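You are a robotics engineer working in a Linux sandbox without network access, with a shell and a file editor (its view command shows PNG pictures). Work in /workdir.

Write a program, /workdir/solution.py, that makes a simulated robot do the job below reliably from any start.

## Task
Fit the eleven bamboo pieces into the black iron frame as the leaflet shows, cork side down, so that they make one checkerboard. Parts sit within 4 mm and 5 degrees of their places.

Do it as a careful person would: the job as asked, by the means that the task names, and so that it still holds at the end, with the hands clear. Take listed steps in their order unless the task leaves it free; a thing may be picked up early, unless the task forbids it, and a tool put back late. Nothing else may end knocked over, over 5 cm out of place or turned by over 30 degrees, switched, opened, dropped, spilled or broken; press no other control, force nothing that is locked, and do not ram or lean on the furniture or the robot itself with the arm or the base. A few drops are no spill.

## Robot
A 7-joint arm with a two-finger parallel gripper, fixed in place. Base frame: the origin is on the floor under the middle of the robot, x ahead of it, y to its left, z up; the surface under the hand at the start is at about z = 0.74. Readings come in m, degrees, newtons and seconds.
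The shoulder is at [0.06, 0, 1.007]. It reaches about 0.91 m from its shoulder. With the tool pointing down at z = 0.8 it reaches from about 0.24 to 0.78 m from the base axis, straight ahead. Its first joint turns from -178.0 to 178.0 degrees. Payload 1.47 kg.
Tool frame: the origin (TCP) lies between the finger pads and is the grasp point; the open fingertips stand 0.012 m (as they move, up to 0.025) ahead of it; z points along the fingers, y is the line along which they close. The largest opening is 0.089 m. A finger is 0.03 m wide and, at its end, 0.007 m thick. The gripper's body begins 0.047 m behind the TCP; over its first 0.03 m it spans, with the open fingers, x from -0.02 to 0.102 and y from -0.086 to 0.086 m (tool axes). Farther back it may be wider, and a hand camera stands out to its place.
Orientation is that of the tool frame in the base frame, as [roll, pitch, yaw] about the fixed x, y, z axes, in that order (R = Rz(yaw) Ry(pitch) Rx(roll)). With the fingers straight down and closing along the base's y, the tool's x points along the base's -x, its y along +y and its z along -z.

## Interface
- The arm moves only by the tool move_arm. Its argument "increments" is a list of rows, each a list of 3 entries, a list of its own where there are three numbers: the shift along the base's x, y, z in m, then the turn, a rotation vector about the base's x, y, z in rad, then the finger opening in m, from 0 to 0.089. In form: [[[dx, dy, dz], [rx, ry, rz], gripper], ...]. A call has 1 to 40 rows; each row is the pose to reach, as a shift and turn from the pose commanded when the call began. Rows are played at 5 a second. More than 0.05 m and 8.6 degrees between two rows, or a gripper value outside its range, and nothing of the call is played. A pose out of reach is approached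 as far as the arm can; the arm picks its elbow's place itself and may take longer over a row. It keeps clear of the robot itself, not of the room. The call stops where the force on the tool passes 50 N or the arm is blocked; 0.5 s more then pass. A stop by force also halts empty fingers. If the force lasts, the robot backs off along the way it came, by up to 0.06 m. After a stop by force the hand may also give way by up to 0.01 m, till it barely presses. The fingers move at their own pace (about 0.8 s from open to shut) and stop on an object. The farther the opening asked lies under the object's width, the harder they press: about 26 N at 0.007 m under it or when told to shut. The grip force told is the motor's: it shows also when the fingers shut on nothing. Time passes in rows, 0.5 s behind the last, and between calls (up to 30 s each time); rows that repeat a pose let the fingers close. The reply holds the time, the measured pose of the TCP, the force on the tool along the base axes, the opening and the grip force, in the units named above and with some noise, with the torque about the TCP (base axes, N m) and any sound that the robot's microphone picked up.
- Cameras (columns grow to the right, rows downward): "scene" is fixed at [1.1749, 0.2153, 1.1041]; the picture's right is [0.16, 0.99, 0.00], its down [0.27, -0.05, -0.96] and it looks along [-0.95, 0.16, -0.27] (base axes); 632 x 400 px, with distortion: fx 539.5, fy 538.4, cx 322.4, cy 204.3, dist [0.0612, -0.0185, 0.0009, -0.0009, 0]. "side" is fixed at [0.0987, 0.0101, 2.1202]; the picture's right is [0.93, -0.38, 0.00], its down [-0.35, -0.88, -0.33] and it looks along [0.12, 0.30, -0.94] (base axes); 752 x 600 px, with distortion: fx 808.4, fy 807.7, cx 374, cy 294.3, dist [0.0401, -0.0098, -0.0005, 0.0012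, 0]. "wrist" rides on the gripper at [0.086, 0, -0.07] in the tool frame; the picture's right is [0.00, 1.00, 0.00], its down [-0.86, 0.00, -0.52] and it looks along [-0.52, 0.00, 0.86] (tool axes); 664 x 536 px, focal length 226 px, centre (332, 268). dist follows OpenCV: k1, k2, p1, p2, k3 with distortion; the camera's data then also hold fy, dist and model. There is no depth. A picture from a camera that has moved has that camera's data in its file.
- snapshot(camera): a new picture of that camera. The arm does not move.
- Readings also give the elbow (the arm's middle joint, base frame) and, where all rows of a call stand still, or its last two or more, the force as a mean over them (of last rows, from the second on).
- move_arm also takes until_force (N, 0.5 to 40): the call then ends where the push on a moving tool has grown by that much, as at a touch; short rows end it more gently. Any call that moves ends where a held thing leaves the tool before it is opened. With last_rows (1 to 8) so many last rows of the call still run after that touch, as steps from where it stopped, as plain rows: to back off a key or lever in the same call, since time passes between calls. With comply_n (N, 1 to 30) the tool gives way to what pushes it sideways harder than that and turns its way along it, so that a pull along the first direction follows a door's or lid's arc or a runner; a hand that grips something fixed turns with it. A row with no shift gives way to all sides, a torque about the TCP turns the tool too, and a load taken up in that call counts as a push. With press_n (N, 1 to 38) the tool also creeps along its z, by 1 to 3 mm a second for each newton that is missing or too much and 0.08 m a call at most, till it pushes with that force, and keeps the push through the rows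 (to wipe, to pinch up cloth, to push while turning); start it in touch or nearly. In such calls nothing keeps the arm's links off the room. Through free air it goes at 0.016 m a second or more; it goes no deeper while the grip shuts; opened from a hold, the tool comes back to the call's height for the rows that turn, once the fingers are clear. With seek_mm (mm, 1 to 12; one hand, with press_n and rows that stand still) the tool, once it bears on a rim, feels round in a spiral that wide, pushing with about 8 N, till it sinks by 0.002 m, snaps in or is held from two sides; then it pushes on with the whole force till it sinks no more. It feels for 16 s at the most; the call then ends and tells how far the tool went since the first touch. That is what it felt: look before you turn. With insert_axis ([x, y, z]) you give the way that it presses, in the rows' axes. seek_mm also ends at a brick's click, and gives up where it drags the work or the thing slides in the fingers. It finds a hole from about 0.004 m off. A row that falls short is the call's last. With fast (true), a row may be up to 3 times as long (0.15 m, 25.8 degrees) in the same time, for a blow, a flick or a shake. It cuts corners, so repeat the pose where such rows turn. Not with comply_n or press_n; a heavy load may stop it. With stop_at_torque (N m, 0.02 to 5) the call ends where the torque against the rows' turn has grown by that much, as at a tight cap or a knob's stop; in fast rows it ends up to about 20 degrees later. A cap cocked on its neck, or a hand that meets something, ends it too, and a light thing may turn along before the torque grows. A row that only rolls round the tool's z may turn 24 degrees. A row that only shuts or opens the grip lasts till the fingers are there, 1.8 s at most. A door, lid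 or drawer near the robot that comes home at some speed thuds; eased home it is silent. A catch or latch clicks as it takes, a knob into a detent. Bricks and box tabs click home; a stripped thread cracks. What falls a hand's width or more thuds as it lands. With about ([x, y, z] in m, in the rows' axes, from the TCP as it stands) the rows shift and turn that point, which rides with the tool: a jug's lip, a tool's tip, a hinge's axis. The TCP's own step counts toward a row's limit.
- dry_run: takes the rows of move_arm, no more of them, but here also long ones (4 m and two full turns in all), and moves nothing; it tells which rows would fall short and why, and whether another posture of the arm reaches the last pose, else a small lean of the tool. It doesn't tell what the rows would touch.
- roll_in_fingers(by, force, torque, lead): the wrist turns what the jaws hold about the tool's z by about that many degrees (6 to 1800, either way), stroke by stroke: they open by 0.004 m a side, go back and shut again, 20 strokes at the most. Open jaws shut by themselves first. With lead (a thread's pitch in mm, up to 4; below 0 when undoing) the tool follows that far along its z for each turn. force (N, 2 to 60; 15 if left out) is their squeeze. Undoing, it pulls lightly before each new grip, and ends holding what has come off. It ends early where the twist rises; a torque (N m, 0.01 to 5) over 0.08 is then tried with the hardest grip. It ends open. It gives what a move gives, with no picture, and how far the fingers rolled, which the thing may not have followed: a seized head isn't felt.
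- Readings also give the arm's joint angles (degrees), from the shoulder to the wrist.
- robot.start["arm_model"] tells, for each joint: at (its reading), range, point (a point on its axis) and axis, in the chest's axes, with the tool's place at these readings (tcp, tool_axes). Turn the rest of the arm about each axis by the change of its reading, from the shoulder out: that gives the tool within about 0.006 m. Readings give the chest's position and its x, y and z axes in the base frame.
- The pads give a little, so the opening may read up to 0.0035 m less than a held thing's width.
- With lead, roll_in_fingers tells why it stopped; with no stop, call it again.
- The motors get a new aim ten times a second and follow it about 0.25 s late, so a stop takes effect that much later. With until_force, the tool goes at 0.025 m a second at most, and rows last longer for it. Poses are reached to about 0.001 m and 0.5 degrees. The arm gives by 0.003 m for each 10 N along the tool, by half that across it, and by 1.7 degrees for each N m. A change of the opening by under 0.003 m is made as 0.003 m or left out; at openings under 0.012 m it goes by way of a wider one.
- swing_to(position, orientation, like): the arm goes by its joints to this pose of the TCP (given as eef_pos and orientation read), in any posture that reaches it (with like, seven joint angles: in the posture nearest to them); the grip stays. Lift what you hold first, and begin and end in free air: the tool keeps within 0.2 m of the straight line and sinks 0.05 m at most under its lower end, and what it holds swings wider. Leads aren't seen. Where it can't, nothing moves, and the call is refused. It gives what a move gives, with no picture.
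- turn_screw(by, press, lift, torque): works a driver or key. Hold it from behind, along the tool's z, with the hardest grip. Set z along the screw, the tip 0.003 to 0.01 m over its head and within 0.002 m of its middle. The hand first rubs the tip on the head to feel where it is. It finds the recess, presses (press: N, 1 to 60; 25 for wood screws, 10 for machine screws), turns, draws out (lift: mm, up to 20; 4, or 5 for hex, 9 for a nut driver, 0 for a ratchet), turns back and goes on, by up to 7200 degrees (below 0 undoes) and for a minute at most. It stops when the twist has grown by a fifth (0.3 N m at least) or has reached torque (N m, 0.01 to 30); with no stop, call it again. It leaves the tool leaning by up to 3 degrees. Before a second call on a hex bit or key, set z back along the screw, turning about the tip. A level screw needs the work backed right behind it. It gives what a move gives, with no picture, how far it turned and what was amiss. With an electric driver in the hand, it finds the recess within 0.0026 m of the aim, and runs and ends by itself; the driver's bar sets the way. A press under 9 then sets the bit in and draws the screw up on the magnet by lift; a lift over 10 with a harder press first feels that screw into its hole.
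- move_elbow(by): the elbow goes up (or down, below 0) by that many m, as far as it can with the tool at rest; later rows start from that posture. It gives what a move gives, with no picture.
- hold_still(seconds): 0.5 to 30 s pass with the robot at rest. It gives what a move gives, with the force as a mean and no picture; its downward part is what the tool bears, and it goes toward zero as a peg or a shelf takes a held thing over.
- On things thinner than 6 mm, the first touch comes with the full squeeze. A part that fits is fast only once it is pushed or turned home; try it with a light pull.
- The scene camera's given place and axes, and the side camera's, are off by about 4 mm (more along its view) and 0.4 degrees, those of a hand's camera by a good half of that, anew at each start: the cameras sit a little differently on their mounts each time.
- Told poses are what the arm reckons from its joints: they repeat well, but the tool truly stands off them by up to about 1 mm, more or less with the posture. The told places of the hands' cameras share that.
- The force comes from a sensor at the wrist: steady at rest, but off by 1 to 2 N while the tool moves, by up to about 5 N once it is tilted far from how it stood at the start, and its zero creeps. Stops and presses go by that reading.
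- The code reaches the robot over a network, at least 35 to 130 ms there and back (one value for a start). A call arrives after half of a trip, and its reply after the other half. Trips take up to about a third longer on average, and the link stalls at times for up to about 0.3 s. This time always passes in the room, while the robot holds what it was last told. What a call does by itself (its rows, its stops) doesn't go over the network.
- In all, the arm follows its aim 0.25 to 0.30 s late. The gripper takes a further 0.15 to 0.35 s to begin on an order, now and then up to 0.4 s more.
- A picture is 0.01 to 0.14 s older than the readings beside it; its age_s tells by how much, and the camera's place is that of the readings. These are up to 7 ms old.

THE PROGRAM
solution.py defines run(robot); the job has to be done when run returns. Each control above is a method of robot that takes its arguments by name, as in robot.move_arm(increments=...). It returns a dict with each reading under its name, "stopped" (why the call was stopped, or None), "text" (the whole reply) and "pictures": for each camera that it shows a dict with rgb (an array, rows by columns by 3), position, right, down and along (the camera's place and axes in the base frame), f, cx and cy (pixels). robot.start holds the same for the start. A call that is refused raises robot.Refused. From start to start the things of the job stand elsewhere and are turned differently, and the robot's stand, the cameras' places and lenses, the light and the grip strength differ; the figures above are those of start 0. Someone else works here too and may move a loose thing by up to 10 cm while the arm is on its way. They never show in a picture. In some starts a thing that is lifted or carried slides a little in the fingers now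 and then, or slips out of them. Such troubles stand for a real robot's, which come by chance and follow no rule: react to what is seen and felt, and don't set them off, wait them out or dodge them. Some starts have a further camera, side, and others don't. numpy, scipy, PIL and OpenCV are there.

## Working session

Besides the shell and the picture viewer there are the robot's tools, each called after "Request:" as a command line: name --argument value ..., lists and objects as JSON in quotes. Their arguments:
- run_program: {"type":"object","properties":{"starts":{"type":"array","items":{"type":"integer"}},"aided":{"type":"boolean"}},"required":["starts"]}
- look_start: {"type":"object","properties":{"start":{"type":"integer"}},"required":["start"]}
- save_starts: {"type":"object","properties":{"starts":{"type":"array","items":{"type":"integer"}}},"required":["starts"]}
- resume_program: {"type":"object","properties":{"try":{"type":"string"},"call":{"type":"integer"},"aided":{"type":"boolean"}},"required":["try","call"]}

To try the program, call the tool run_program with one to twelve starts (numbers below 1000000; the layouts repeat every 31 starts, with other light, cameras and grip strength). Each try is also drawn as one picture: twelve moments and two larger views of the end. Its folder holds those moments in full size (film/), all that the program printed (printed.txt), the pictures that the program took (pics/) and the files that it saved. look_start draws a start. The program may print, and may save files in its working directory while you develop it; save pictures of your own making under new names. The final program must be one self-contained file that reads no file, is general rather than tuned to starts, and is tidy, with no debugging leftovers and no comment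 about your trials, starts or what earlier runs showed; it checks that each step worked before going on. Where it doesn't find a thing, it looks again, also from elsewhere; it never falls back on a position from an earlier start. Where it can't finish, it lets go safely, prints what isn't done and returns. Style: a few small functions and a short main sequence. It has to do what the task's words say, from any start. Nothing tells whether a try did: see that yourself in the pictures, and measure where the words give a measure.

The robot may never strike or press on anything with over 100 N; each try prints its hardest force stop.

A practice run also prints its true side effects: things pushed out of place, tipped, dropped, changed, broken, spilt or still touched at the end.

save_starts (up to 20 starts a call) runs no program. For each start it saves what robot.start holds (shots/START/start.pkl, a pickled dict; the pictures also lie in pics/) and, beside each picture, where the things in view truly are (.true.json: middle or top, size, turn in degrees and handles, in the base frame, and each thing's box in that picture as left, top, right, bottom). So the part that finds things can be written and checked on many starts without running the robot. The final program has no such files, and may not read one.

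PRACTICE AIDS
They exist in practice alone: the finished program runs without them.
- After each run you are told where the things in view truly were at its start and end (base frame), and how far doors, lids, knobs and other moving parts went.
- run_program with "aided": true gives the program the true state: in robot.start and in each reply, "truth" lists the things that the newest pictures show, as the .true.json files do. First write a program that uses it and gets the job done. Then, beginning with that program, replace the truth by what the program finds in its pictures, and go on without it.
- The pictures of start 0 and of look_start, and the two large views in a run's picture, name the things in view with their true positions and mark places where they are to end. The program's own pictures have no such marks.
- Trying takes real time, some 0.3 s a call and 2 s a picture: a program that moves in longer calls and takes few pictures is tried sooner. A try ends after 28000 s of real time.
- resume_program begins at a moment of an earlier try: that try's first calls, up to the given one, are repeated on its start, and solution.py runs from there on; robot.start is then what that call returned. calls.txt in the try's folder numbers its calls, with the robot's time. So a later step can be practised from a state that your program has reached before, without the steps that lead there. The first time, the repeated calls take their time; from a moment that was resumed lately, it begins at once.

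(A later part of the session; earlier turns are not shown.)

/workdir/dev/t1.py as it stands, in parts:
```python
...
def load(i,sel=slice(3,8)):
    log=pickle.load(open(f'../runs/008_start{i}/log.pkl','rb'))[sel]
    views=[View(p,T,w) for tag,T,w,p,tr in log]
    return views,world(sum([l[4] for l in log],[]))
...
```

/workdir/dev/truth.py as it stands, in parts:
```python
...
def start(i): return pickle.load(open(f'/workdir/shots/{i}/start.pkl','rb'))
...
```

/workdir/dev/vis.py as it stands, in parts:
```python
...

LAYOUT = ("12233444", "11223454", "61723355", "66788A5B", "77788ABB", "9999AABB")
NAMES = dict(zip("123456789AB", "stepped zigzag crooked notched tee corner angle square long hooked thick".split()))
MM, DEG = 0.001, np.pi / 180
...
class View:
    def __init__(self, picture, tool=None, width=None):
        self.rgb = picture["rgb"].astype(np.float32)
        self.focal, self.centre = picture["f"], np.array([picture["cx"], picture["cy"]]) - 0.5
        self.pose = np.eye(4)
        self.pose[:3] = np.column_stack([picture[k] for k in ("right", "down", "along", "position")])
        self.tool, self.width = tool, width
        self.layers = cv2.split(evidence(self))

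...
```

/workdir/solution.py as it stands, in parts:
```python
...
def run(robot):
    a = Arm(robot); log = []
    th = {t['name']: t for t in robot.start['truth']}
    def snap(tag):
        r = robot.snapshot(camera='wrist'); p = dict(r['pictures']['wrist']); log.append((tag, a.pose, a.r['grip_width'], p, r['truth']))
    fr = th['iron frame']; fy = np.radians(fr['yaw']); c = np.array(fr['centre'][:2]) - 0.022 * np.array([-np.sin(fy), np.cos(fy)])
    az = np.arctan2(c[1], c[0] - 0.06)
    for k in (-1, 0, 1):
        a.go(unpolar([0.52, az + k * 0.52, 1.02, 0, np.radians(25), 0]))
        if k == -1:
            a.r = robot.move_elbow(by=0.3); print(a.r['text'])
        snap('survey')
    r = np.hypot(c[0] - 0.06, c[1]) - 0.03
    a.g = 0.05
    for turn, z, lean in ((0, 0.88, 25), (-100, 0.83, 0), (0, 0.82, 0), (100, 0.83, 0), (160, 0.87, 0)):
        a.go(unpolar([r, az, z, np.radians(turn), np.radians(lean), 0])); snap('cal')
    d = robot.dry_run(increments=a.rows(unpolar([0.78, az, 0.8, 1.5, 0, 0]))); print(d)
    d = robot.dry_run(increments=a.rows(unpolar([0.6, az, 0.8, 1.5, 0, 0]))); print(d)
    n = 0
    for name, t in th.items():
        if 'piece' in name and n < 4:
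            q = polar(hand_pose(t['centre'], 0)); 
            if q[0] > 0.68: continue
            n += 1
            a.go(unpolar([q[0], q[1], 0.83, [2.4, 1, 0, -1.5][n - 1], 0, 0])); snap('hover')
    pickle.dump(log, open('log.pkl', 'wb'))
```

```bash
cd /workdir/dev
cat > core.py <<'E'
"""Fits the eleven bamboo pieces into the iron frame, in the leaflet's order.

Things are found by matching their shapes to the pictures, and measured by laying their
outlines on the pictures' edges. Poses are 4 x 4 matrices in the base frame, in m and rad.
"""
from collections import namedtuple
from dataclasses import dataclass
from itertools import product

import cv2
import numpy as np
from numpy.linalg import inv, norm
from scipy.spatial.transform import Rotation

MM, DEG = 0.001, np.pi / 180

# The leaflet's board, with the handle at the top and a dark cell at the top left.
LAYOUT = ("12233444",
          "11223454",
          "61723355",
          "66788A5B",
          "77788ABB",
          "9999AABB")
TABLE = 0.74
PITCH, HEIGHT, INSET, BEVEL = 21 * MM, 20 * MM, 0.25 * MM, 1.2 * MM
FLOOR, RIM, CORNER = 8 * MM, 15.2 * MM, 6 * MM
POCKET, OUTSIDE = np.array([84.6, 63.6]) * MM, np.array([95.4, 74.4]) * MM
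LEAFLET_CELL, LEAFLET_SLOPE, LEAFLET_HALF_WIDTH, LEAFLET_TOP = 33 * MM, 60 * DEG, 0.21, 0.265

SHOULDER = np.array([0.06, 0.0, 1.007])
UPPER_ARM, FOREARM, WRIST_OFFSET, HAND_LENGTH = 0.2977, 0.3512, 0.076, 0.247
PAD, WIDEST = 0.03, 0.089
HAND_CORNERS = np.array([(x, side * y, z) for side in (-1, 1) for x, y, z in (
    (0.104, 0.03, -0.045), (0.11, 0.03, -0.1), (0.025, 0.086, -0.045), (-0.025, 0.086, -0.045),
    (-0.04, 0.06, -0.075), (0.05, 0.05, -0.3), (-0.05, 0.05, -0.3))])

# Tones of blocks; they also number the layers of a picture's evidence.
SEEN, LIGHT, DARK, IRON, WOOD = range(5)

# How far (x, y, z, and turns about them) a measurement may expect a thing to be off.
FIXED = np.full(6, 1e-7)
LYING = np.array([5 * MM, 5 * MM, 1e-7, 1e-7, 1e-7, 4 * DEG])
NEARBY = np.array([5 * MM, 5 * MM, 0.7 * MM, 0.1 * DEG, 0.1 * DEG, 4 * DEG])
SEATED = np.array([0.5 * MM, 0.5 * MM, 1e-7, 1e-7, 1e-7, 0.7 * DEG])
HELD = np.array([2 * MM, 2 * MM, 1 * MM, 1 * DEG, 1 * DEG, 2 * DEG])
FREE = np.array([5 * MM] * 3 + [6 * DEG] * 3)
MOUNT = np.array([3 * MM] * 3 + [0.3 * DEG] * 3)


class Setback(Exception):
    """A step did not work out, and has to be begun anew."""


# ---------------------------------------------------------------- geometry

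def rigid(shift=(0, 0, 0), turn=(0, 0, 0)):
    pose = np.eye(4)
    pose[:3, :3], pose[:3, 3] = Rotation.from_rotvec(turn).as_matrix(), shift
    return pose


def apply(pose, points):
    return points @ pose[:3, :3].T + pose[:3, 3]


def raised(pose, by):
    return rigid((0, 0, by)) @ pose


def difference(start, end):
    """Shift and turn, in the base's axes, that lead from one pose to the other."""
    turn = Rotation.from_matrix(end[:3, :3] @ start[:3, :3].T).as_rotvec()
    return np.r_[end[:3, 3] - start[:3, 3], turn]


def nudged(pose, change):
    moved = rigid(turn=change[3:]) @ pose
    moved[:3, 3] = pose[:3, 3] + change[:3]
    return moved


def heading(pose):
    return np.arctan2(pose[1, 0], pose[0, 0])


def wrap(angle):
    return (angle + np.pi) % (2 * np.pi) - np.pi


def box(low, high):
    return np.array(list(product(*zip(low, high))))


# ---------------------------------------------------------------- the things

@dataclass(eq=False)
class Thing:
    """Convex blocks to look for, boxes to keep clear of, and a place on a base that may move."""
    name: str
    blocks: list
    tones: list
    boxes: np.ndarray
    slot: np.ndarray = None
    base: object = None
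    place: np.ndarray = None

    @property
    def pose(self):
        return self.place if self.base is None else self.base.pose @ self.place

    def put(self, pose, base=None):
        self.base, self.place = base, pose if base is None else inv(base.pose) @ pose

    def distance(self, points):
        """How far each of the points is outside the thing."""
        local = apply(inv(self.pose), points)[:, None]
        return np.maximum(self.boxes[:, 0] - local, local - self.boxes[:, 1]).max(2).min(1)


def make_piece(mark):
    cells = [(x, -y) for y, row in enumerate(LAYOUT) for x, cell in enumerate(row) if cell == mark]
    middle = (np.min(cells, 0) + np.max(cells, 0)) / 2
    blocks, boxes = [], []
    for x, y in cells:
        bare = np.array([[(x + side, y) not in cells, (x, y + side) not in cells] for side in (-1, 1)])
        inward = bare * [[1], [-1]]
        sides = ((x, y) - middle + [[-0.5], [0.5]]) * PITCH + inward * INSET
        top = box(*np.c_[sides + inward * BEVEL, (0, HEIGHT)])[1::2]
        blocks.append(np.vstack([box(*np.c_[sides, (0, HEIGHT - BEVEL)]), top]))
        boxes.append(np.c_[sides, (0, HEIGHT)])
    tones = [LIGHT if (x + y) % 2 else DARK for x, y in cells]
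    slot = rigid((*(middle - (3.5, -2.5)) * PITCH, FLOOR))
    return Thing(f"piece {int(mark, 16)}", blocks, tones, np.array(boxes), slot)


def make_frame():
    arc = np.array([(quarter * 90 + step * 30) * DEG for quarter in range(4) for step in range(4)])
    centres = np.repeat([[1, 1], [-1, 1], [-1, -1], [1, -1]], 4, axis=0) * (OUTSIDE - CORNER)
    ring = centres + CORNER * np.c_[np.cos(arc), np.sin(arc)]
    slab = np.array([(x, y, z) for x, y in ring for z in (0, RIM)])
    bends = [box((x - 4, y - 4, 8), (x + 4, y + 4, 16)) * MM
             for x, y in ((-27, 76), (-22, 103), (-13, 110), (13, 110), (22, 103), (27, 76))]
    handle = [np.vstack(ends) for ends in zip(bends, bends[1:])]
    (x, y), (u, v) = OUTSIDE, POCKET
    boxes = [[(-x, -y, 0), (x, y, FLOOR)], [(-0.032, y, 0), (0.032, 0.116, RIM + 2 * MM)],
             [(-x, -y, 0), (-u, y, RIM)], [(u, -y, 0), (x, y, RIM)],
             [(-x, -y, 0), (x, -v, RIM)], [(-x, v, 0), (x, y, RIM)]]
    return Thing("frame", [slab] + handle, [IRON] * 6, np.array(boxes))


def leaflet_distance(leaflet, points):
    """How far the points are from the leaflet, whose pose is that of the middle of its foot."""
    x, y, z = apply(inv(leaflet), points).T
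    front = z * np.cos(LEAFLET_SLOPE) - y * np.sin(LEAFLET_SLOPE)
    return np.max([front, abs(x) - LEAFLET_HALF_WIDTH, z - LEAFLET_TOP], axis=0)


def fingertip(opening):
    """How far the fingertips stand ahead of the TCP."""
    return np.interp(opening, (0, 0.02, 0.041, 0.062, 0.089), (0.0243, 0.0251, 0.0239, 0.0206, 0.012))


def finger_blocks(opening):
    tip, half = fingertip(opening), opening / 2
    pad = box((-0.016, half - MM, tip - 0.03), (0.016, half + 0.009, tip + MM))
    knuckle = box((-0.018, half - MM, tip - 0.06), (0.018, half + 0.019, tip - 0.033))
    root = box((-0.02, 0.7 * half + 0.005, -0.06), (0.016, 0.4 * half + 0.052, -0.045))
    return [np.vstack(ends) * (1, side, 1) for ends in ((pad, knuckle), (knuckle, root)) for side in (-1, 1)]


# ---------------------------------------------------------------- pictures

def fill(image, points, value):
    cv2.fillConvexPoly(image, cv2.convexHull(np.round(points * 16).astype(np.int32)), value, shift=4)


def peek(image, points):
    columns, rows = np.round(points).astype(int).T
    return image[rows.clip(0, image.shape[0] - 1), columns.clip(0, image.shape[1] - 1)]


def evidence(rgb, seen):
    """Per pixel, from 0 to 1: seen, light cell, dark cell, far darker than the table, any cell."""
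    level = np.log(cv2.GaussianBlur(rgb, (0, 0), 0.8) + 3)
    pixels = level[seen][::7]
    whiteness = pixels.min(1)
    level -= np.median(pixels[whiteness >= np.percentile(whiteness, 80)], axis=0)
    warm, red = level[..., 0] - level[..., 2], level[..., 0] - level[..., 1]
    wood = np.clip(0.5 + (red + 0.04 * warm - 0.11) / 0.06, 0, 1)
    light = np.clip(0.5 + (0.228 * warm - red + 0.072) / 0.04, 0, 1)
    dim = np.maximum(np.clip((-level.min(2) - 0.55) / 0.4, 0, 1), wood)
    return [np.float32(layer * seen) for layer in (1, wood * light, wood * (1 - light), dim, wood)]


class View:
    """A picture with its camera's pose; the hand's own camera has the hand blanked out."""

    def __init__(self, picture, arm=None):
        self.rgb = np.float32(picture["rgb"])
        self.focal, self.centre = picture["f"], np.array([picture["cx"], picture["cy"]]) - 0.5
        self.pose = np.eye(4)
        self.pose[:3] = np.column_stack([picture[key] for key in ("right", "down", "along", "position")])
        seen = np.ones(self.rgb.shape[:2], np.uint8)
        if arm:
            self.pose = self.pose @ arm.mount_error
            for block in finger_blocks(arm.state["grip_width"]):
                fill(seen, self.project(apply(arm.pose, block)), 0)
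            seen[int(self.project(apply(arm.pose, np.array([0.021, 0, -0.045])))[1]):] = 0
        self.layers = evidence(self.rgb, seen > 0)

    def project(self, points):
        local = (points - self.pose[:3, 3]) @ self.pose[:3, :3]
        pixels = self.centre + self.focal * local[..., :2] / np.maximum(local[..., 2:], 1e-4)
        return pixels.clip(-9999, 9999)

    def from_above(self, middle, half, grain):
        """The layers of evidence, laid on a level grid round a point."""
        ticks = np.arange(-half, half + 1) * grain
        points = np.dstack(np.meshgrid(ticks, ticks, [0])) + middle
        pixels = np.float32(self.project(points))
        return [cv2.remap(layer, pixels, None, cv2.INTER_LINEAR) for layer in self.layers]


def overlap(layer, mask):
    return cv2.matchTemplate(layer, np.float32(mask), cv2.TM_CCORR)


def match(views, thing, poses, span, grain):
    """The best of the poses, shifted by up to span, and the share of the pictures that it explains."""
    corners = np.array([[apply(pose, block) for pose in poses] for block in thing.blocks], dtype=object)
    middle = np.mean([np.mean(block) for block in [0]]) + poses[0][:3, 3] + (0, 0, 0.012)
    margin, border = int(span / grain), int(0.008 / grain + 0.5)
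    any_tone, border_weight = (IRON, 3) if IRON in thing.tones else (WOOD, 1)
    hits = np.zeros((len(poses), 2 * margin + 1, 2 * margin + 1))
    area = hits + (PITCH / grain) ** 2
    blocks = [np.array([apply(pose, block) for pose in poses]) for block in thing.blocks]
    for view in views:
        eye = view.pose[:3, 3]
        cast = [(eye + (block - eye) * (middle[2] - eye[2]) / (block[..., 2:] - eye[2]) - middle)[..., :2] / grain
                for block in blocks]
        half = int(max(abs(points).max() for points in cast)) + border + 1
        layers = view.from_above(middle, half + margin, grain)
        if not layers[SEEN].any():
            continue
        far_to_near = np.argsort([-norm(block.mean(1) - eye, axis=1) for block in blocks], axis=0).T
        for n, order in enumerate(far_to_near):
            tones = np.zeros((2 * half + 1,) * 2, np.uint8)
            for k in order:
                fill(tones, cast[k][n] + half, thing.tones[k])
            around = (cv2.dilate(tones, None, iterations=border) > 0) & (tones == 0)
            hits[n] += sum(overlap(layers[tone], tones == tone) for tone in set(thing.tones))
            area[n] += overlap(layers[SEEN], tones > 0) + border_weight * overlap(layers[any_tone], around)
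    share = hits / area
    n, row, column = np.unravel_index(share.argmax(), share.shape)
    return rigid(((column - margin) * grain, (row - margin) * grain, 0)) @ poses[n], share.max()


def spun(pose, by=np.pi, step=7.5 * DEG):
    """The pose turned about the vertical in steps, up to an angle either way."""
    return [nudged(pose, (0, 0, 0, 0, 0, angle)) for angle in np.arange(-by, by + 1e-6, step)]


def stack(view, things):
    """The things' blocks before the camera, in the order in which they cover one another."""
    def cover(block):
        middle = block[1].mean(0)
        return block[2] != IRON, round((middle[2] - TABLE) / HEIGHT - 0.7), -norm(middle - view.pose[:3, 3])
    blocks = [(n, apply(thing.pose, block), tone) for n, thing in enumerate(things)
              for block, tone in zip(thing.blocks, thing.tones)]
    return sorted((block for block in blocks if apply(inv(view.pose), block[1])[:, 2].min() > 0.01), key=cover)


def outline(view, things):
    """Points on the visible edges between tones, with their outward normals, things and tones."""
    blocks = stack(view, things)
    ranks = np.zeros(view.rgb.shape[:2], np.uint8)
    rows = [np.zeros((0, 8))]
    for rank, (owner, corners, tone) in enumerate(blocks, 1):
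        pixels = view.project(corners)
        fill(ranks, pixels, rank)
        hull = cv2.convexHull(np.float32(pixels), returnPoints=False)[:, 0]
        for a, b in zip(hull, np.roll(hull, -1)):
            length = norm(pixels[b] - pixels[a])
            if length > 9 and (tone != IRON or len(corners) > 16):
                shares = np.linspace(3 / length, 1 - 3 / length, min(int(length / 5), 60) + 2)[1:-1, None]
                normal = (pixels[b] - pixels[a])[::-1] * (1, -1) / length
                points = corners[a] + shares * (corners[b] - corners[a])
                rows.append(np.c_[points, np.tile((*normal, rank, owner, tone), (len(points), 1))])
    rows = np.vstack(rows)
    points, normals, (rank, owner, tone) = rows[:, :3], rows[:, 3:5], rows[:, 5:].astype(int).T
    ranks[view.layers[SEEN] == 0] = ranks[:3] = ranks[:, :3] = ranks[:, -3:] = 255
    inside, outside, beyond = (peek(ranks, view.project(points) + step * normals) for step in (-2.5, 2, 4))
    tones = np.array([0] + [block[2] for block in blocks] + [0] * 255)
    low = points[:, 2] - np.array([thing.pose[2, 3] for thing in things])[owner] < 8 * MM
    keep = (inside == rank) & (outside < rank) & (outside == beyond) & (tones[outside] != tone)
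    keep &= ~low | (tone == IRON)
    return points[keep], normals[keep], owner[keep], tone[keep], np.where(low, 0.1, 1)[keep]


def edge_offsets(view, pixels, normals, reach):
    """How far along each normal the nearest clear step in colour lies, and how clear it is."""
    across = np.arange(-reach - 2.5, reach + 2.6, 0.5)
    lines = pixels[:, None] + across[:, None] * normals[:, None]
    along = (normals[:, ::-1] * (1, -1))[:, None]
    colour = np.mean([cv2.remap(view.rgb, np.float32(lines + step * along), None, cv2.INTER_LINEAR)
                      for step in range(-2, 3)], axis=0)

    def slope(values):
        return values[:, 4:] - values[:, :-4] + 2 * (values[:, 3:-1] - values[:, 1:-3])
    steep = norm(slope(colour ** 2.1), axis=2)
    before, here, after = steep[:, :-2], steep[:, 1:-1], steep[:, 2:]
    contrast = norm(slope(colour) / (colour[:, 2:-2] + 10), axis=2)[:, 1:-1]
    merit = contrast * (here >= before) * (here > after) / (1 + (across[3:-3] / reach) ** 2)
    offsets = across[3:-3] + 0.25 * (before - after) / np.minimum(before - 2 * here + after, -1e-6)
    best = np.arange(len(pixels)), merit.argmax(1)
    return np.where(merit[best] > 0, offsets[best], reach), np.minimum(merit[best], 1)


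def edge_equations(view, things, reach):
    """Offsets of the edges from the outlines, and how they change as things and camera move."""
    points, normals, owner, tone, trust = outline(view, things)
    if not len(points):
        return None
    pixels = view.project(points)
    offsets, clear = edge_offsets(view, pixels, normals, reach)
    pull = np.stack([((view.project(points + step) - pixels) * normals).sum(1) for step in np.eye(3) * 1e-5], 1) * 1e5
    rates = np.zeros((len(points), len(things) + 1, 6))
    for n, thing in enumerate(things):
        moves = np.array([other is thing or other.base is thing for other in things])[owner]
        rates[moves, n] = np.c_[pull, np.cross(points - thing.pose[:3, 3], pull)][moves]
    axes = view.pose[:3, :3]
    rates[:, -1] = -np.c_[pull @ axes, np.cross(points - view.pose[:3, 3], pull) @ axes]
    in_tone = np.choose(tone, [peek(layer, pixels - 2.5 * normals) for layer in view.layers]) > 0.3
    return rates.reshape(len(points), -1), offsets, trust * clear ** 2, owner, in_tone & (clear > 0.3)


def refine(views, play, camera_play=FIXED, reaches=(6, 4, 2, 1.5)):
    """Moves the things, within their play, till their outlines lie on the edges in the pictures.

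    Returns for each thing the share of its outline that does so.
    """
    things = list(play)
    stiffness = np.concatenate([*play.values(), camera_play]) ** -2.0
    moved = np.zeros(len(stiffness))
    for reach in reaches:
        equations = [found for view in views if (found := edge_equations(view, things, reach))]
        if not equations:
            return dict.fromkeys(things, 0.0)
        rates, offsets, trust, owner, plausible = map(np.concatenate, zip(*equations))
        step = np.zeros(len(stiffness))
        for scale in reach * np.array([1, 0.5, 0.3, 0.2]):
            weights = trust / (1 + ((offsets - rates @ step) / scale) ** 2)
            step = np.linalg.solve((rates.T * weights) @ rates + np.diag(stiffness),
                                   rates.T @ (weights * offsets) - stiffness * moved)
        moved += step
        for thing, change in sorted(zip(things, step.reshape(-1, 6)), key=lambda pair: pair[0].base is None):
            thing.put(nudged(thing.pose, change), thing.base)
        for view in views:
            view.pose = view.pose @ rigid(step[-6:-3], step[-3:])
    on_edge = plausible & (abs(offsets - rates @ step) < 0.8)
    return {thing: on_edge[owner == n].sum() / (np.sum(owner == n) + 3) for n, thing in enumerate(things)}


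def find_frame(views, frame, middle, span):
    pose, _ = match(views, frame, spun(rigid((*middle, TABLE))), span, 5 * MM)
    return match(views, frame, spun(pose, 6 * DEG, 1.5 * DEG), 8 * MM, 2 * MM)


def wood_spots(views, middle, span):
    """Places where the pictures show a piece-sized patch of wood."""
    grain = 4 * MM
    half = int(span / grain)
    layers = np.sum([view.from_above((*middle, TABLE + HEIGHT / 2), half, grain) for view in views], axis=0)
    wood = layers[WOOD] / (layers[SEEN] + 0.05)
    patch = cv2.GaussianBlur(wood, (0, 0), 0.018 / grain)
    peaks = (patch == cv2.dilate(patch, None, iterations=6)) & (patch > 0.25) & (cv2.blur(wood, (41, 41)) < 0.5)
    return (np.argwhere(peaks)[:, ::-1] - half) * grain + middle


def find_pieces(views, pieces, spots):
    """Gives each piece the spot that suits it best; those that suit none are left without a place."""
    offers = []
    for spot, piece in product(spots, pieces):
        nearest = sorted(views, key=lambda view: -view.from_above((*spot, TABLE), 5, 0.01)[SEEN].mean()
                         + norm(view.pose[:2, 3] - spot))[:2]
        pose, share = match(nearest, piece, spun(rigid((*spot, TABLE))), 0.02, 2.5 * MM)
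        if share > 0.55:
            offers.append((*match(views, piece, spun(pose, 5 * DEG, 2.5 * DEG), 4 * MM, 1.5 * MM), piece))
    found = []
    for pose, share, piece in sorted(offers, key=lambda offer: -offer[1]):
        middles = apply(pose, piece.boxes.mean(1))
        if share > 0.65 and piece not in found and all(other.distance(middles).min() > 0 for other in found):
            piece.put(pose)
            found.append(piece)
    return found


def find_leaflet(views, middle):
    """Pose of the middle of the leaflet's foot, from the board that is printed on it."""
    grain, half, rim = 6 * MM, 85, 40
    slant = 0.027 + (5.5 - np.arange(6)) * LEAFLET_CELL
    across = (np.arange(8) - 5) * LEAFLET_CELL
    contrasts = [sum(layers[LIGHT] - layers[DARK] for layers in (
        view.from_above((*middle, TABLE + up * np.sin(LEAFLET_SLOPE)), half + rim, grain) for view in views))
        for up in slant]
    contrasts = [cv2.GaussianBlur(contrast, (0, 0), 1.5) for contrast in contrasts]
    best, leaflet = 0, None
    for turned in spun(np.eye(4), step=2 * DEG):
        score = 0
        for row, column in product(range(6), range(8)):
            cell = apply(turned, np.array([across[column], slant[row] * np.cos(LEAFLET_SLOPE), 0]))
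            x, y = np.round(cell[:2] / grain).astype(int) + rim
            score += contrasts[row][y:y + 2 * half + 1, x:x + 2 * half + 1] * (1 if (row + column) % 2 else -1)
        if score.max() > best:
            best, (row, column) = score.max(), np.unravel_index(score.argmax(), score.shape)
            leaflet = rigid((*(middle + (np.array([column, row]) - half) * grain), TABLE)) @ turned
    return leaflet if best > 20 else None
E
python - <<'E'
s=open('/workdir/dev/core.py').read()
s=s.replace("""    corners = np.array([[apply(pose, block) for pose in poses] for block in thing.blocks], dtype=object)
    middle = np.mean([np.mean(block) for block in [0]]) + poses[0][:3, 3] + (0, 0, 0.012)
""","""    middle = poses[0][:3, 3] + (0, 0, 0.012)
""")
open('/workdir/dev/core.py','w').write(s)
E
cat > off.py <<'E'
"""offline helpers"""
import pickle,sys,time,types
import core
from core import *
NAMES=dict(zip("123456789AB","stepped zigzag crooked notched tee corner angle square long hooked thick".split()))
def fake(T,w,err=np.eye(4)): return types.SimpleNamespace(pose=T,state={'grip_width':w},mount_error=err)
def true_pose(t):
    T=rigid([*t['centre'][:2],TABLE],[0,0,t['yaw']*DEG])
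    return T@rigid([0,-.022,0]) if t['name']=='iron frame' else T@rigid([0,-.099,0]) if t['name']=='leaflet' else T
def err(pose,t,sym=False):
    d=difference(true_pose(t),pose); a=d[5]
    if sym: a=wrap(2*a)/2
    return np.round([norm(d[:2])/MM,a/DEG],1)
def draw(view,things,sc=2):
    im=cv2.resize((255*(view.rgb[:,:,::-1]/255)**.7).astype('u1'),None,fx=sc,fy=sc,interpolation=cv2.INTER_CUBIC)
    m=cv2.resize((view.layers[0]==0).astype('u1'),None,fx=sc,fy=sc,interpolation=0); cv2.drawContours(im,cv2.findContours(m,0,1)[0],-1,(255,0,255),1)
    P,n,o,t,w=outline(view,things)
    if len(P):
        uv=view.project(P); off,cl=edge_offsets(view,uv,n,2)
        for p,nn,d,c in zip(uv,n,off,cl):
            p=(p+.5)*sc-.5; col=(0,255,0) if abs(d)<.5 and c>.3 else (0,0,255)
            cv2.circle(im,tuple(np.round(p*16).astype(int)),12,col,-1,cv2.LINE_AA,4)
            cv2.line(im,tuple(np.round(p*16).astype(int)),tuple(np.round((p+nn*d*sc*3)*16).astype(int)),col,1,cv2.LINE_AA,4)
    return im[:int(470*sc)]
def sheet(ims,nc=2,name='/workdir/dev/g.png'):
    ims=list(ims)
    while len(ims)%nc: ims.append(ims[0]*0)
    cv2.imwrite(name,np.vstack([np.hstack(ims[k:k+nc]) for k in range(0,len(ims),nc)]))
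E
cat > t8.py <<'E'
from off import *
for i in map(int,sys.argv[1:]):
    log=pickle.load(open(f'../runs/008_start{i}/log.pkl','rb'))[:3]
    views=[View(p,fake(T,w)) for tag,T,w,p,tr in log]; th={t['name']:t for l in log for t in l[4]}
    t0=time.time(); fr=make_frame(); pose,q=find_frame(views[1:2],fr,views[1].pose[:2,3],.3); c=pose[:2,3]
    t1=time.time(); lf=find_leaflet(views,c); t2=time.time()
    ps=[make_piece(k) for k in NAMES]; spots=wood_spots(views,c,.5); found=find_pieces(views,ps,spots); t3=time.time()
    print(i,'frame',err(pose,th['iron frame']),'%.2f'%q,'leaf',err(lf,th['leaflet']) if lf is not None else None,'spots',len(spots),'found',len(found),'t %.1f %.1f %.1f'%(t1-t0,t2-t1,t3-t2))
    print('   ',' '.join('%s%s%.2f'%(k,err(p.pose,th[NAMES[k]+' bamboo piece'],k=='8'),match(views,p,[p.pose],2*MM,1.5*MM)[1]) for k,p in zip(NAMES,ps) if p in found))
E
python t8.py 1 5 9 11 12 13 15 17 20 22 24 29
```

```text
1 frame [ 5.1 -0.5] 0.78 leaf [3.1 0. ] spots 20 found 9 t 0.1 0.2 28.0
    1[3.2 1. ]0.72 2[ 3.6 -2.5]0.72 3[ 2.4 -2. ]0.71 4[ 1.4 -0.5]0.70 5[2.8 2. ]0.66 6[0.7 2. ]0.74 9[2.6 1. ]0.70 A[ 2.3 -0.5]0.72 B[0.6 1. ]0.74
5 frame [ 2.1 -0.5] 0.93 leaf [4.3 0. ] spots 18 found 10 t 0.1 0.2 24.9
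    1[2.5 1.5]0.77 2[ 1.9 -1.5]0.72 3[   2.2 -179. ]0.72 4[ 2.5 -0. ]0.79 5[ 2.9 -2.5]0.73 7[ 2.9 -0. ]0.76 8[2.9 2.5]0.71 9[ 1.9 -1.5]0.65 A[ 3.8 -3. ]0.68 B[2.7 0.5]0.73
9 frame [2.5 1. ] 0.91 leaf [0.9 0. ] spots 20 found 10 t 0.1 0.2 27.5
    1[ 1.9 -1.5]0.77 2[ 1.9 -0. ]0.77 3[ 2. -2.]0.71 4[1.4 1. ]0.77 5[ 1.2 -0. ]0.74 6[ 2.4 -1. ]0.75 7[2.3 0.5]0.73 8[2.5 1. ]0.75 A[ 2.9 -0.5]0.66 B[1.9 2. ]0.76
11 frame [ 3.6 -0. ] 0.89 leaf [4.4 1. ] spots 19 found 10 t 0.1 0.2 26.9
    1[ 1.4 -2.5]0.72 2[ 1.1 -0. ]0.78 3[   1.6 -178.5]0.70 4[ 2.7 -1. ]0.78 5[3.3 3. ]0.72 6[ 1.9 -0. ]0.75 7[ 1.6 -0. ]0.77 8[ 2.3 -2. ]0.75 A[3.6 1.5]0.73 B[ 0.7 -1. ]0.74
12 frame [1.9 0.5] 0.91 leaf [ 3.2 -1. ] spots 17 found 8 t 0.1 0.2 22.8
    1[6.7 2. ]0.70 2[ 1.7 -0. ]0.72 3[ 4.3 -0. ]0.73 4[ 4.2 -1. ]0.69 5[3.9 2. ]0.69 6[5.1 1. ]0.68 7[4.  0.5]0.66 B[0.8 1.5]0.72
13 frame [ 1.1 -0. ] 0.74 leaf [1.9 2. ] spots 18 found 10 t 0.1 0.2 24.5
    1[ 1.5 -1.5]0.73 2[3.4 1. ]0.78 3[ 3.8 -2.5]0.72 4[4.1 1.5]0.77 5[2.7 1.5]0.75 6[4.4 2.5]0.75 7[ 1.5 -1. ]0.67 8[ 2.3 -0.5]0.69 A[2.4 0.5]0.73 B[3.5 2.5]0.73
15 frame [0.2 0.5] 0.90 leaf [ 4.6 -1. ] spots 16 found 11 t 0.1 0.2 21.2
    1[0.7 0.5]0.77 2[ 1.9 -0. ]0.70 3[ 1.8 -3. ]0.74 4[1.1 1.5]0.80 5[ 1.2 -0.5]0.70 6[ 0.4 -3. ]0.73 7[1.2 1. ]0.76 8[ 1.4 -0.5]0.70 9[ 1.4 -0.5]0.68 A[ 0.7 -2.5]0.73 B[1.2 1.5]0.74
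17 frame [ 3.2 -0. ] 0.92 leaf [ 0.7 -1. ] spots 21 found 10 t 0.1 0.2 27.8
    1[ 1. -1.]0.80 2[2.6 0.5]0.74 3[ 2. -2.]0.74 4[2.3 0.5]0.78 5[2.2 0.5]0.76 6[ 1.5 -1.5]0.69 7[2.1 0.5]0.75 8[2. 1.]0.77 A[2.3 2. ]0.76 B[ 4. -1.]0.75
20 frame [2.  0.5] 0.78 leaf [ 3.5 -2. ] spots 15 found 10 t 0.1 0.2 19.7
    1[ 1.9 -1.5]0.67 2[3.2 1. ]0.74 3[4.4 1. ]0.71 4[3.2 1. ]0.67 5[ 4.7 -2.5]0.68 6[ 1.1 -0.5]0.65 8[ 2.9 -3. ]0.70 9[ 2.1 -1.5]0.67 A[ 2.7 -3.5]0.67 B[1.9 1.5]0.74
22 frame [ 1.4 -0. ] 0.88 leaf [1.8 0. ] spots 17 found 1 t 0.1 0.2 23.9
    2[ 4.1 -0. ]0.68
24 frame [ 4.5 -0. ] 0.92 leaf [ 4.2 -1. ] spots 18 found 11 t 0.1 0.2 24.0
    1[ 5.2 -0.5]0.72 2[2.8 1. ]0.72 3[ 4.7 -2.5]0.67 4[5.3 1.5]0.76 5[2.2 0.5]0.70 6[ 3.9 -1. ]0.67 7[4.2 3.5]0.73 8[4.5 2.5]0.70 9[ 5.5 -1. ]0.71 A[ 4.3 -0.5]0.67 B[3.3 1.5]0.69
29 frame [ 1.6 -1. ] 0.92 leaf [4.1 0. ] spots 20 found 10 t 0.1 0.2 26.4
    1[0.1 0.5]0.76 2[2.1 1. ]0.74 3[   1.6 -179. ]0.70 4[ 0.6 -1. ]0.76 5[ 0.6 -0. ]0.75 6[ 1.6 -0.5]0.67 7[0.1 2. ]0.76 8[1.2 2. ]0.76 9[1.2 1. ]0.77 A[1.6 1.5]0.68
```

```bash
cd /workdir/dev; cat > t9.py <<'E'
from off import *
ims=[]
for i in (22,12,1):
    tag,T,w,p,tr=pickle.load(open(f'../runs/008_start{i}/log.pkl','rb'))[1]
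    v=View(p,fake(T,w)); L=v.layers
    ev=np.dstack([L[IRON]-L[WOOD],L[LIGHT],L[WOOD]])*200+(1-L[SEEN][...,None])*80
    ims+=[cv2.resize(x[150:440,60:600].astype('u1'),None,fx=2,fy=2,interpolation=0) for x in (v.rgb[:,:,::-1],ev)]
sheet(ims)
E
python t9.py
```

```text
(no output)
```

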